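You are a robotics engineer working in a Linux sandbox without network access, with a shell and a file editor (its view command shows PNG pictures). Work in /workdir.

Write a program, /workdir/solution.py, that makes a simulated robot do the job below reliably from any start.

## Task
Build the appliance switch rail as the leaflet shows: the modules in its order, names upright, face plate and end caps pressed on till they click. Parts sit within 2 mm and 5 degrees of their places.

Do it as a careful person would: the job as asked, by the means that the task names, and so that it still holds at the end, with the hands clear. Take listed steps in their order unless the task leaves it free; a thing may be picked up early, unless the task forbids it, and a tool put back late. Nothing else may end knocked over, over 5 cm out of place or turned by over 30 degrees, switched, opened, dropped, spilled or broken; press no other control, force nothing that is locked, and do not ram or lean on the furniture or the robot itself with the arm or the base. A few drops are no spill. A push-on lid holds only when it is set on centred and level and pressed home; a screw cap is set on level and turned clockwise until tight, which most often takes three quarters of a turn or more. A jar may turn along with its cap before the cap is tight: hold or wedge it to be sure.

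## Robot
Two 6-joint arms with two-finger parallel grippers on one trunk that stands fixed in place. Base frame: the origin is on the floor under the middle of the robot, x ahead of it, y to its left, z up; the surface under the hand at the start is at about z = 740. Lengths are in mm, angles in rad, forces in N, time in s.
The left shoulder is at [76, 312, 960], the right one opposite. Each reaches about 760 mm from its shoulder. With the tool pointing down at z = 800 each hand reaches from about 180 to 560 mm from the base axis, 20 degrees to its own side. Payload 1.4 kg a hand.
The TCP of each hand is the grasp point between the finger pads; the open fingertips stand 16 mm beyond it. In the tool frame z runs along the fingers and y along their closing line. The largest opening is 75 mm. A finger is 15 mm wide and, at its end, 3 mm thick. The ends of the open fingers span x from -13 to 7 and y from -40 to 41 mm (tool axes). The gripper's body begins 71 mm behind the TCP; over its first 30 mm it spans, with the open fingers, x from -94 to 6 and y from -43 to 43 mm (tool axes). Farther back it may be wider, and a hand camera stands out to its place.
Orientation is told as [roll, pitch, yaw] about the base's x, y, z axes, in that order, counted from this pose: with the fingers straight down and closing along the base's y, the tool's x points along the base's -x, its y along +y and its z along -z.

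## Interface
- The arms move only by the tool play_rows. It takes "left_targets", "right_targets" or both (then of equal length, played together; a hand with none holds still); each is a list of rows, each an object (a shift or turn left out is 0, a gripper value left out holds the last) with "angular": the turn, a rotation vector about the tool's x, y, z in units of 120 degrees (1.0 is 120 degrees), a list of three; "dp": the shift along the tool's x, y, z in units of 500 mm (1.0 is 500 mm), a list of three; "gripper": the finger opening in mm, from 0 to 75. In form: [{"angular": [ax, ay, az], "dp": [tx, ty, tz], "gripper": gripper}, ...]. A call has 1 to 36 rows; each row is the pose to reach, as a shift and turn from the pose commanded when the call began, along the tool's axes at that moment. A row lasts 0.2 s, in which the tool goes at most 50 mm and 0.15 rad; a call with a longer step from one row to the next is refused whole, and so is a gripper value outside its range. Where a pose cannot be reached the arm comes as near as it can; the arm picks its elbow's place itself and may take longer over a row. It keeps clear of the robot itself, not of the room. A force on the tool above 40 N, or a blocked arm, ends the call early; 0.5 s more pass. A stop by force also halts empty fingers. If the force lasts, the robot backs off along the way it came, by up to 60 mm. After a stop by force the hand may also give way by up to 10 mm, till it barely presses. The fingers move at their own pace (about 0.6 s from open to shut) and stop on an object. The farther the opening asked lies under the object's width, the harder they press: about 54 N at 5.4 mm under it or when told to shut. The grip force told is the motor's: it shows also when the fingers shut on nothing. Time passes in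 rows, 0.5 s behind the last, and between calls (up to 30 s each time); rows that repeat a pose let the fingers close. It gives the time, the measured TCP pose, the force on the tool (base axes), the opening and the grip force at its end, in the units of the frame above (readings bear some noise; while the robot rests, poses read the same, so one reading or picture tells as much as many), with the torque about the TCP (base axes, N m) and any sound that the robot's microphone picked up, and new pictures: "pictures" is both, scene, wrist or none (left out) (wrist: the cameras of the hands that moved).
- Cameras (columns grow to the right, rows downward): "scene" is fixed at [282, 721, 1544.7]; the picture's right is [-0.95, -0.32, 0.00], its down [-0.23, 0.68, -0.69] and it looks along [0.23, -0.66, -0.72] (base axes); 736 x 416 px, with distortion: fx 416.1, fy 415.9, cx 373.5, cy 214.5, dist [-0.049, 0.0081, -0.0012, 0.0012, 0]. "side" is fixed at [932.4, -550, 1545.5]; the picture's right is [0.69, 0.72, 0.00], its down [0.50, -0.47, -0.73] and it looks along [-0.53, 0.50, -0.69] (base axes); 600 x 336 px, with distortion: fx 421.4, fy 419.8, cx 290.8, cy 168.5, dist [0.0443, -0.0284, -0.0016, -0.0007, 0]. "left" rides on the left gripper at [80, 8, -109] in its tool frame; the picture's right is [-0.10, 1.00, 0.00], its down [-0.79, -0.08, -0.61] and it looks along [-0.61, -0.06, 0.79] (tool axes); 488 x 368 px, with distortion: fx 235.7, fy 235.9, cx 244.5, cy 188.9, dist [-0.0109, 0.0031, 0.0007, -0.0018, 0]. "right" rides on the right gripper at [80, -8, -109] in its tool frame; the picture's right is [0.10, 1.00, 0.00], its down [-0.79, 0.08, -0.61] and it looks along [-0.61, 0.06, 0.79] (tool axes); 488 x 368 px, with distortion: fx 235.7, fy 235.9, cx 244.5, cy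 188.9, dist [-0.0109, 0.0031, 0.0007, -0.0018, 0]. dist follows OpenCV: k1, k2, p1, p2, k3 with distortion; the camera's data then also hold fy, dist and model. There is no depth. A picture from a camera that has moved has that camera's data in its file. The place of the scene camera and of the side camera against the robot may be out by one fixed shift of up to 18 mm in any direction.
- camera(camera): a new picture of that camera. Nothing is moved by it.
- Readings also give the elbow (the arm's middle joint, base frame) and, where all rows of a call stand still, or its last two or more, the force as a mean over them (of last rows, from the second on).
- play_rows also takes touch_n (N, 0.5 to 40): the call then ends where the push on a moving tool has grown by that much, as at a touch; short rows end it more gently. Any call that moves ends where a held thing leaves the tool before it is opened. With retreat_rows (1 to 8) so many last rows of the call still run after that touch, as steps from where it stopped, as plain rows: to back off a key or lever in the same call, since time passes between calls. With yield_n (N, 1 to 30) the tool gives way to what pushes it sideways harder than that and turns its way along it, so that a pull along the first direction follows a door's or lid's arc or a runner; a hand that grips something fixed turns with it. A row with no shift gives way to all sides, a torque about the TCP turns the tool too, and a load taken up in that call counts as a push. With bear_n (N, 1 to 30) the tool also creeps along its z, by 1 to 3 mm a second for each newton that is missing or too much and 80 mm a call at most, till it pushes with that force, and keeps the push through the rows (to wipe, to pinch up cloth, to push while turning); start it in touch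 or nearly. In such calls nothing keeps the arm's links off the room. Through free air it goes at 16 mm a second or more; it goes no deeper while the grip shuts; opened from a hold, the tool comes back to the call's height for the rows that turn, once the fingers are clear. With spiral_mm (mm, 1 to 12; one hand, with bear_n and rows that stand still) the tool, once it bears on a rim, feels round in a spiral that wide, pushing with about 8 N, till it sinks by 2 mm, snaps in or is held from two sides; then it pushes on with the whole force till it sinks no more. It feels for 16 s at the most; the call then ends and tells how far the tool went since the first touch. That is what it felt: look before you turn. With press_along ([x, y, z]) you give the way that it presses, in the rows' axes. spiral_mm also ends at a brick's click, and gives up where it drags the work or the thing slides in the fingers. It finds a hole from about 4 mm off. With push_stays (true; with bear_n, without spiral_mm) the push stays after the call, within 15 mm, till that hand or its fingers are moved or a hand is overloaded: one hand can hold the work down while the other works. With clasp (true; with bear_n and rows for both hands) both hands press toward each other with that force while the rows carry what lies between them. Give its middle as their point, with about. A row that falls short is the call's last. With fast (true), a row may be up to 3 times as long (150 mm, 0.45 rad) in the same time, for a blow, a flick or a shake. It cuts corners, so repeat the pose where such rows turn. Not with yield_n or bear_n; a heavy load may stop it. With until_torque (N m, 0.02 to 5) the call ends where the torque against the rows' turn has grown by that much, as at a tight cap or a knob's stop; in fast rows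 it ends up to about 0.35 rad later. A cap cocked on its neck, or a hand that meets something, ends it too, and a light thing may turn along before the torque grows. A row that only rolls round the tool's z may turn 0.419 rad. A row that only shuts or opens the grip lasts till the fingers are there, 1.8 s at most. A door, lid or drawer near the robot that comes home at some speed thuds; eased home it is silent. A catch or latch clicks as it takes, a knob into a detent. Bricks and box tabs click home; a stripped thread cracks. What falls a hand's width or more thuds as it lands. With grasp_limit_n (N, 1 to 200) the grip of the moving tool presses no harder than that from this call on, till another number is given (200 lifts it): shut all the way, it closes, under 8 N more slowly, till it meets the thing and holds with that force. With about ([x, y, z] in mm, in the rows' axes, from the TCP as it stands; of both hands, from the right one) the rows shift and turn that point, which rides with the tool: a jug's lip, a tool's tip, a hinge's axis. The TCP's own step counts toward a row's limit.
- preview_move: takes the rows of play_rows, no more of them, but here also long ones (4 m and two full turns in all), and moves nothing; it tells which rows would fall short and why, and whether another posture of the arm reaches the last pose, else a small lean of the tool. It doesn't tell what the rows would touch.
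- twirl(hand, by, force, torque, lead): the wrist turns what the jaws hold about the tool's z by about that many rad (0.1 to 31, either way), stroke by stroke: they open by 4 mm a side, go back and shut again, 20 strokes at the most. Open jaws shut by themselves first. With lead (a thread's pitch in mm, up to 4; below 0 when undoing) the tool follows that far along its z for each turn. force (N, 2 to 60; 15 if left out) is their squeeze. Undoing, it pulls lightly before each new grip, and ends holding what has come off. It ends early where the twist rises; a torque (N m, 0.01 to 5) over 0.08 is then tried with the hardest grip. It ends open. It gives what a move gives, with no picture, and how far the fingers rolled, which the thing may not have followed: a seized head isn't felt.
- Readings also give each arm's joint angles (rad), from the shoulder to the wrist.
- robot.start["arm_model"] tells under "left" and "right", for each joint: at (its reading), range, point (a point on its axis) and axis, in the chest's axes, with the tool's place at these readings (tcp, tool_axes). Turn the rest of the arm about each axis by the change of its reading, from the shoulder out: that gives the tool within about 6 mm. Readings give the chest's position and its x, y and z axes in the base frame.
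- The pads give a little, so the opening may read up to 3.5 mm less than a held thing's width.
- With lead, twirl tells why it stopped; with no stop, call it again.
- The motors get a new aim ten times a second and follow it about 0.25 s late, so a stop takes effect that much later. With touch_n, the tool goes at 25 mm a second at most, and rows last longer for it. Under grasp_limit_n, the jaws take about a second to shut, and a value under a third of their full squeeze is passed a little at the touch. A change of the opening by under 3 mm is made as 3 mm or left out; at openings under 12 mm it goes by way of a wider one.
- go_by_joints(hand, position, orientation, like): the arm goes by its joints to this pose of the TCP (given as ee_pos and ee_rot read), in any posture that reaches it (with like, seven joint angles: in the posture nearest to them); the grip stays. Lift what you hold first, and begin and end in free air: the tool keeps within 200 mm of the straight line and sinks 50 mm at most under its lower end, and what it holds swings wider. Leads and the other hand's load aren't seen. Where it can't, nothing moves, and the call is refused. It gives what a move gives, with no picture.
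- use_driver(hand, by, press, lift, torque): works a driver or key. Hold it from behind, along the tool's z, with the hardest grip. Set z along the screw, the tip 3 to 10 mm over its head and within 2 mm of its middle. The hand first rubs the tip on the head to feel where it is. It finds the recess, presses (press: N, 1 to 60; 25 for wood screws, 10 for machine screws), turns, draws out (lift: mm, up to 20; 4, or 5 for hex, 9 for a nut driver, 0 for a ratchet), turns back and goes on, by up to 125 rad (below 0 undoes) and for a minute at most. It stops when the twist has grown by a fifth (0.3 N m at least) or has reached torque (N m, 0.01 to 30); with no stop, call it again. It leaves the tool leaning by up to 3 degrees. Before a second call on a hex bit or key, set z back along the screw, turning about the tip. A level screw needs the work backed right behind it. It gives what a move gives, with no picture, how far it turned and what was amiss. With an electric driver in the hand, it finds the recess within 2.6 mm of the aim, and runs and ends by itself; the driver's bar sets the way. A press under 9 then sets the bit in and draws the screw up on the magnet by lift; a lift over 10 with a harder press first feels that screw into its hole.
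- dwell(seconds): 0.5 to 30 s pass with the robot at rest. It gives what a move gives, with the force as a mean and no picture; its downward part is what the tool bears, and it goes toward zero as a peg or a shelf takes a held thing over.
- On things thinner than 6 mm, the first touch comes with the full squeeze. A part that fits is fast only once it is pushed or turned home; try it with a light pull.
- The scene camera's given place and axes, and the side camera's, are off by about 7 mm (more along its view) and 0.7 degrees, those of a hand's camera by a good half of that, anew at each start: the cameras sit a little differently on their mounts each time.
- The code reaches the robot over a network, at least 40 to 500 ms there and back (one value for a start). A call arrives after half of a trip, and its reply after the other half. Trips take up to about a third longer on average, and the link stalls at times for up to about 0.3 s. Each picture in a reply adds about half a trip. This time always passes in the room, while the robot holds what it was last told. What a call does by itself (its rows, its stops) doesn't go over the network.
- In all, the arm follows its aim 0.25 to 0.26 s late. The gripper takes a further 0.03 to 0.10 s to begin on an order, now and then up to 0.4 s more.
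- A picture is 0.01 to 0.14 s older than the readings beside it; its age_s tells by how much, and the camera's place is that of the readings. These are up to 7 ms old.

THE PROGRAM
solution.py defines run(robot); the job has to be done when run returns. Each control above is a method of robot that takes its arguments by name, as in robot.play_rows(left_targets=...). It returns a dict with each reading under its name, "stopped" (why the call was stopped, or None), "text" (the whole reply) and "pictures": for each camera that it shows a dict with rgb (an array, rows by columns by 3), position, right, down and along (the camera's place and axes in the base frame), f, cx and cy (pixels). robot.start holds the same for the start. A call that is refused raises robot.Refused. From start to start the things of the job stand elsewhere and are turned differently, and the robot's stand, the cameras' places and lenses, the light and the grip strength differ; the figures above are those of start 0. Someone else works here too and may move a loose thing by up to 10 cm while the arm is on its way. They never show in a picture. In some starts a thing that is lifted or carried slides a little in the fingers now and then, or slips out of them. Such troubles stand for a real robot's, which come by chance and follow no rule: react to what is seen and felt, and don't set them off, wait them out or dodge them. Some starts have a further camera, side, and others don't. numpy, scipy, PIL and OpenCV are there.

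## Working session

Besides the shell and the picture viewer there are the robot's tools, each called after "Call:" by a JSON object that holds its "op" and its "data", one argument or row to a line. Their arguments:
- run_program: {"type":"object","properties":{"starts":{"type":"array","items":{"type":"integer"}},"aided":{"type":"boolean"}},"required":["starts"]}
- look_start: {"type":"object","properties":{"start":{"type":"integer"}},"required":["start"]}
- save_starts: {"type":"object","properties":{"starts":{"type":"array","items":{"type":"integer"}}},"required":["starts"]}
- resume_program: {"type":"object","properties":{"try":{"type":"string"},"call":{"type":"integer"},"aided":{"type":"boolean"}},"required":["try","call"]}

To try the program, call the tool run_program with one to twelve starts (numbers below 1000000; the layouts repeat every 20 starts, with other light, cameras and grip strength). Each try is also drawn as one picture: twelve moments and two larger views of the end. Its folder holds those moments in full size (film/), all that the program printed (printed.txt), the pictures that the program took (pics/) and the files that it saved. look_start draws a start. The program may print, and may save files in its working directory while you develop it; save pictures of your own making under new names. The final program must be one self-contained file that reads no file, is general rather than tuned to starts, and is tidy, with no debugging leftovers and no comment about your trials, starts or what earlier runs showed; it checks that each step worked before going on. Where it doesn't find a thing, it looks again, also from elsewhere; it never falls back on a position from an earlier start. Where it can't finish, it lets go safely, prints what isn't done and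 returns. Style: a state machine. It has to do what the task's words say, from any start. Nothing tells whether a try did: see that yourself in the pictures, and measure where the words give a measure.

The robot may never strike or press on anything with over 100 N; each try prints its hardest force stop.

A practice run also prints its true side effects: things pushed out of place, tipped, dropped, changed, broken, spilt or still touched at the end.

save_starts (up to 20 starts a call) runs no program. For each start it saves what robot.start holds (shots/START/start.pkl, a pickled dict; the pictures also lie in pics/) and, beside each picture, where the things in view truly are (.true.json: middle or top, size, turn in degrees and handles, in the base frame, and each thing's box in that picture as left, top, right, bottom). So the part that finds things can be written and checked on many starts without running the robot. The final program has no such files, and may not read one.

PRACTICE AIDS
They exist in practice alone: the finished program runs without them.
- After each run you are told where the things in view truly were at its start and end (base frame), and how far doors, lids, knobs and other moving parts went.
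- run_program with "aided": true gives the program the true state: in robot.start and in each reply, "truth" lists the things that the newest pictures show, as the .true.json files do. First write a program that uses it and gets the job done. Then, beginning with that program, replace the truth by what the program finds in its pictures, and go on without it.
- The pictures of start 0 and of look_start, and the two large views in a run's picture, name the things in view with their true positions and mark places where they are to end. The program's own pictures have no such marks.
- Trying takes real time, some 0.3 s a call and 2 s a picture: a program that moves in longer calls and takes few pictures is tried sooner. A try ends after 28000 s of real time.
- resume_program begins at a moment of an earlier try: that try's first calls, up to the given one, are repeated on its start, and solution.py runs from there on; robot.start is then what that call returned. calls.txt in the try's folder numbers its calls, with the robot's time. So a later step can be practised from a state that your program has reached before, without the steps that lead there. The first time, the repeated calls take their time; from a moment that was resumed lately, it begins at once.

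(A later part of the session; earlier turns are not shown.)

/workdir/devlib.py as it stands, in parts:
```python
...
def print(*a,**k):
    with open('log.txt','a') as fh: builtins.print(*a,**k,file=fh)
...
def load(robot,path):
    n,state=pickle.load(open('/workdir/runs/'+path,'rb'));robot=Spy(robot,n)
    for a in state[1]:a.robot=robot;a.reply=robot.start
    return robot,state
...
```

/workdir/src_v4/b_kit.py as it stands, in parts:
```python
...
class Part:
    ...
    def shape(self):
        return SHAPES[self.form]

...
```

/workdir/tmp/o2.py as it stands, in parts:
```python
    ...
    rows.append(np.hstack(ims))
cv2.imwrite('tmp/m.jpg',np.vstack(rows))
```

```bash
cd /workdir && python - <<'E'
import cv2,glob,json,numpy as np
# the search begins with a high look after a low one: show the low pictures in which the hand went to an empty place
for s in (8114,8115,8116,8118,8119,8121,8122):
    d=f'runs/060_start{s}';print(s,[f.split('/')[-1][:-4] for f in sorted(glob.glob(d+'/film/*'))])
print(json.load(open(sorted(glob.glob('runs/060_start8114/pics/*_left.json'))[5])).keys())
rows=[]
for s in (8114,8115,8116,8118,8119,8121,8122):
    fs=sorted(glob.glob(f'runs/060_start{s}/film/*.png'))
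    ims=[]
    for f in [fs[i] for i in (1,3,5,6,7,8)]:
        im=cv2.imread(f);h,w=im.shape[:2];im=im[int(.2*h):,int(.27*w):int(.75*w)]
        im=cv2.resize((255*(im/255.)**.7).astype(np.uint8),(300,280));cv2.putText(im,f'{s} '+f.split('_')[-1][:-4],(3,14),0,.5,(0,255,255),1);ims.append(im)
    rows.append(np.hstack(ims))
cv2.imwrite('tmp/m.jpg',np.vstack(rows),[1,88])
E
```

```text
8114 ['00_0s', '01_24s', '02_60s', '03_88s', '04_121s', '05_153s', '06_192s', '07_245s', '08_306s', '09_384s', '10_484s', '11_594s']
8115 ['00_0s', '01_25s', '02_54s', '03_85s', '04_116s', '05_151s', '06_179s', '07_237s', '08_302s', '09_383s', '10_450s', '11_550s']
8116 ['00_0s', '01_24s', '02_58s', '03_85s', '04_118s', '05_150s', '06_190s', '07_242s', '08_305s', '09_380s', '10_470s', '11_552s']
8118 ['00_0s', '01_27s', '02_59s', '03_83s', '04_111s', '05_141s', '06_189s', '07_244s', '08_305s', '09_385s', '10_481s', '11_587s']
8119 ['00_0s', '01_29s', '02_64s', '03_89s', '04_125s', '05_164s', '06_216s', '07_277s', '08_352s', '09_438s', '10_548s', '11_641s']
8121 ['00_0s', '01_27s', '02_67s', '03_99s', '04_130s', '05_168s', '06_214s', '07_272s', '08_341s', '09_450s', '10_557s', '11_662s']
8122 ['00_0s', '01_26s', '02_65s', '03_90s', '04_125s', '05_159s', '06_197s', '07_249s', '08_317s', '09_396s', '10_491s', '11_596s']
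dict_keys(['position', 'right', 'down', 'along', 'f', 'cx', 'cy', 'fy', 'dist', 'model', 'age_s'])
```

View /workdir/tmp/m.jpg

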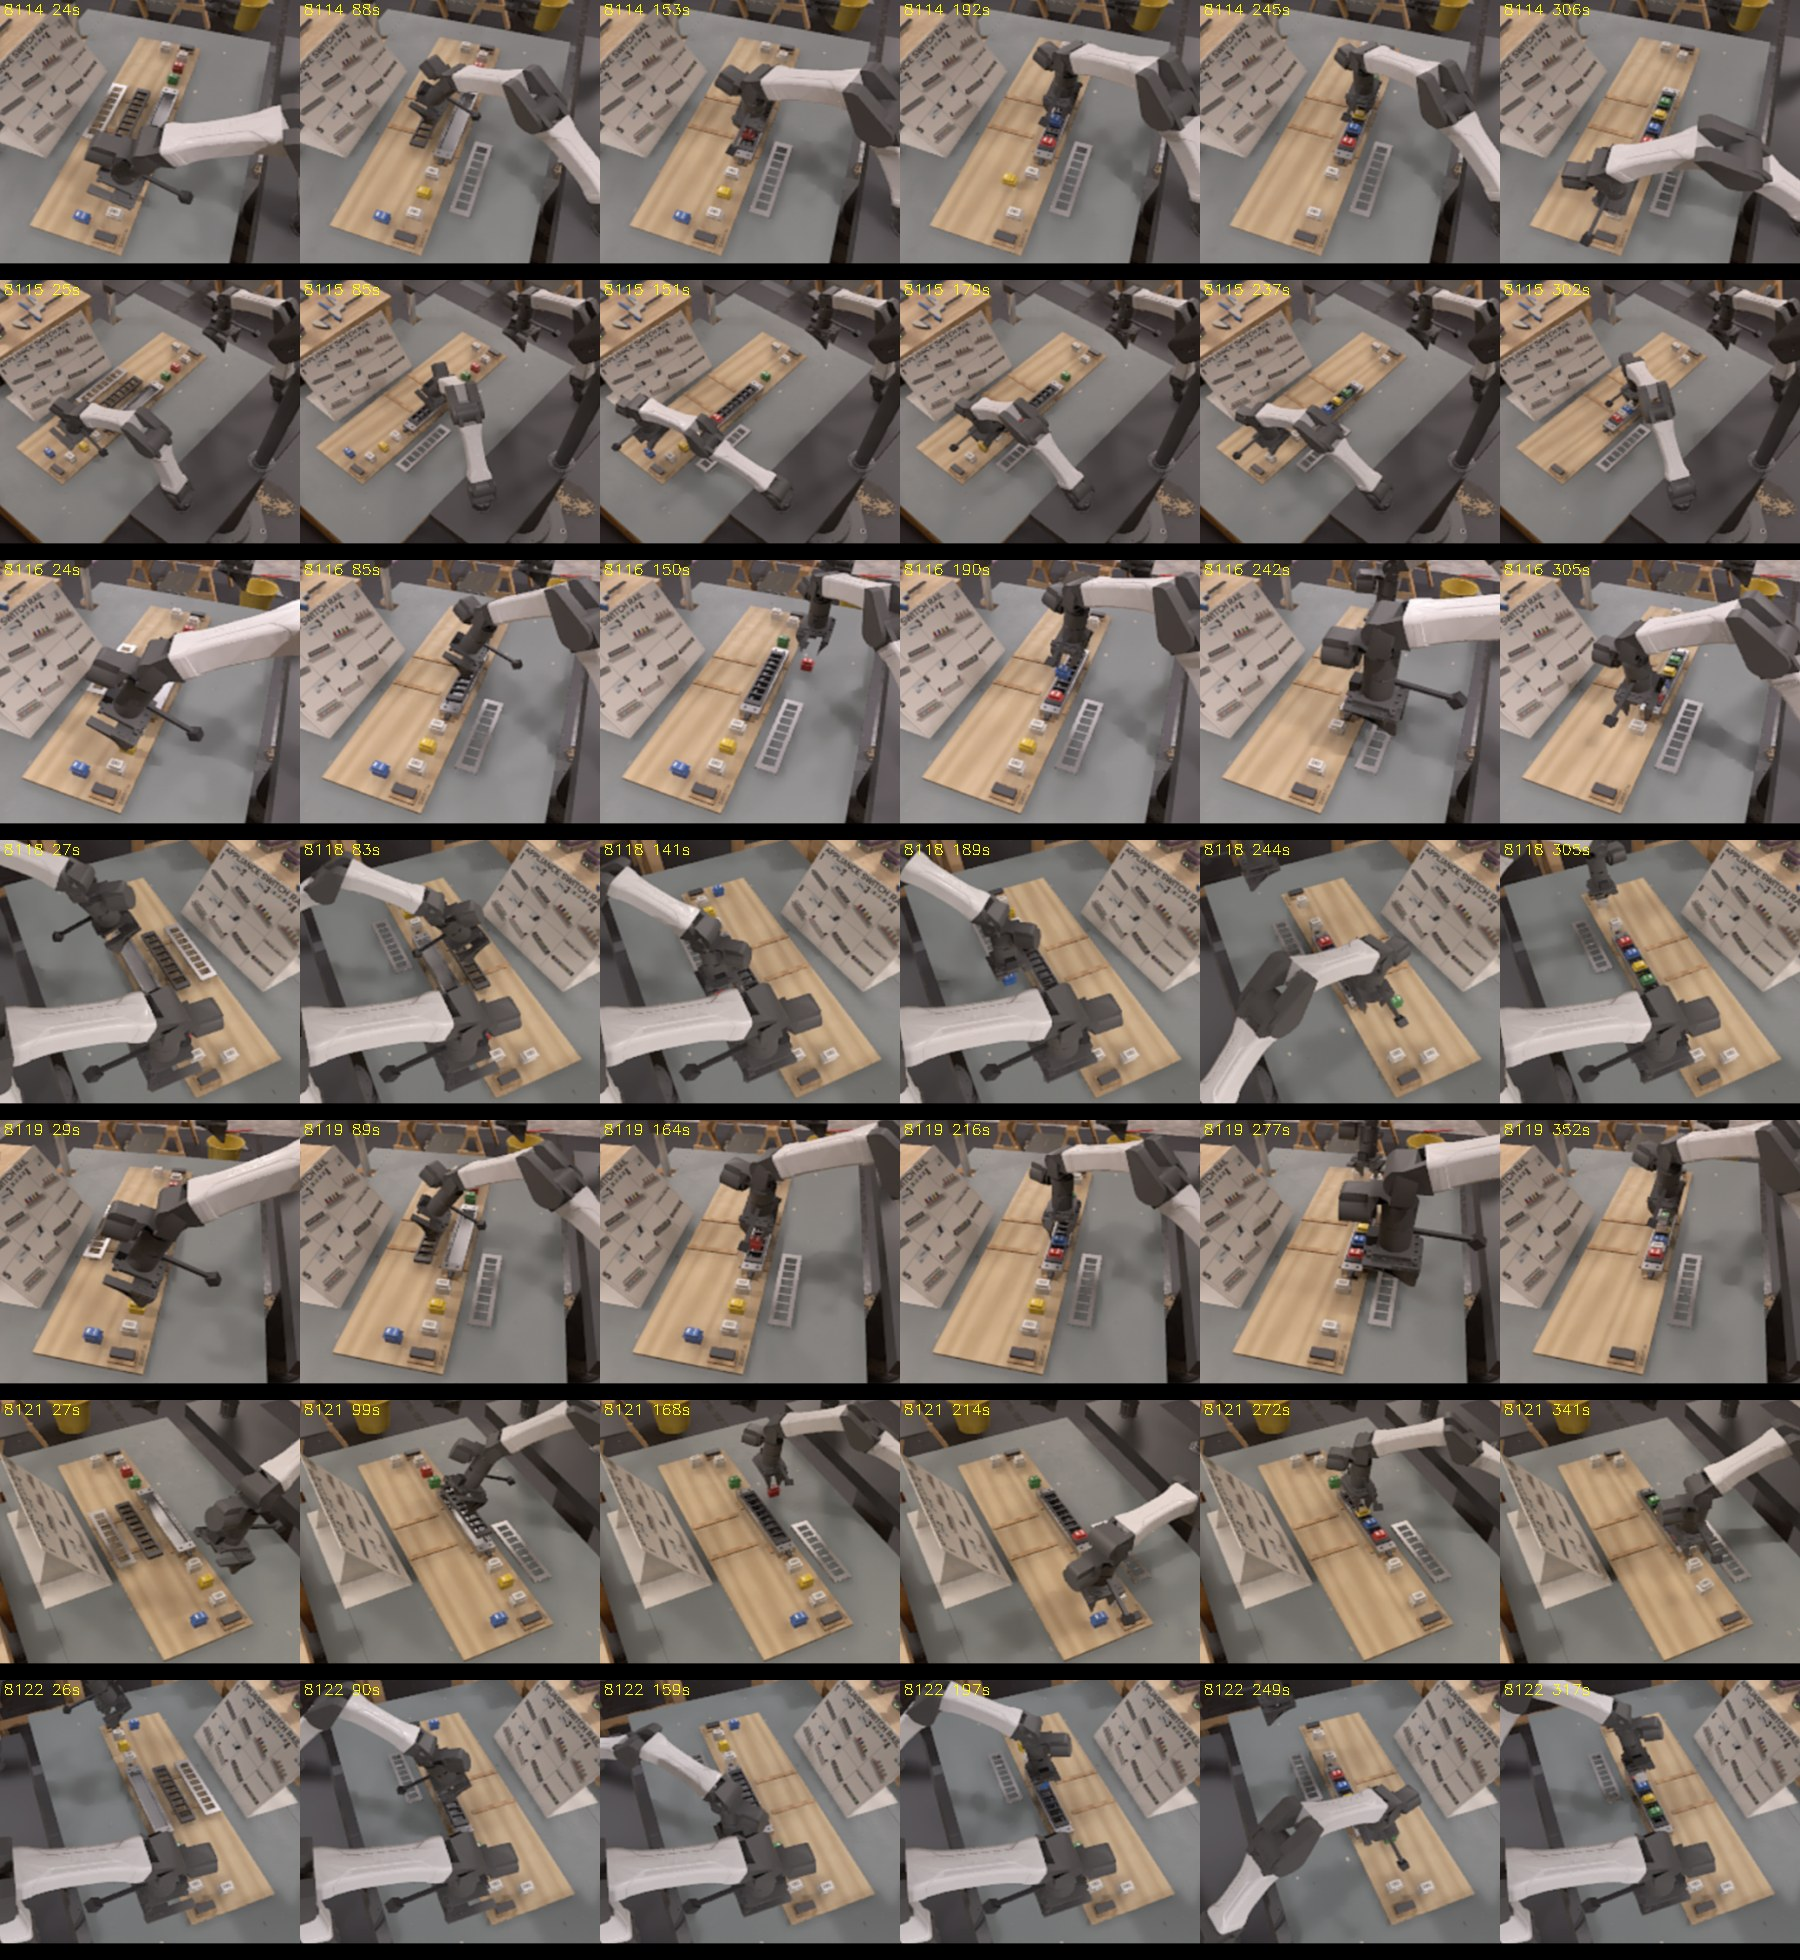

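```bash
cd /workdir && cmp solution.py final_v4.py && cmp solution.py runs/060_start8123/solution.py && python -m py_compile solution.py && echo "solution.py is the file that was run"
```

```text
solution.py is the file that was run
```

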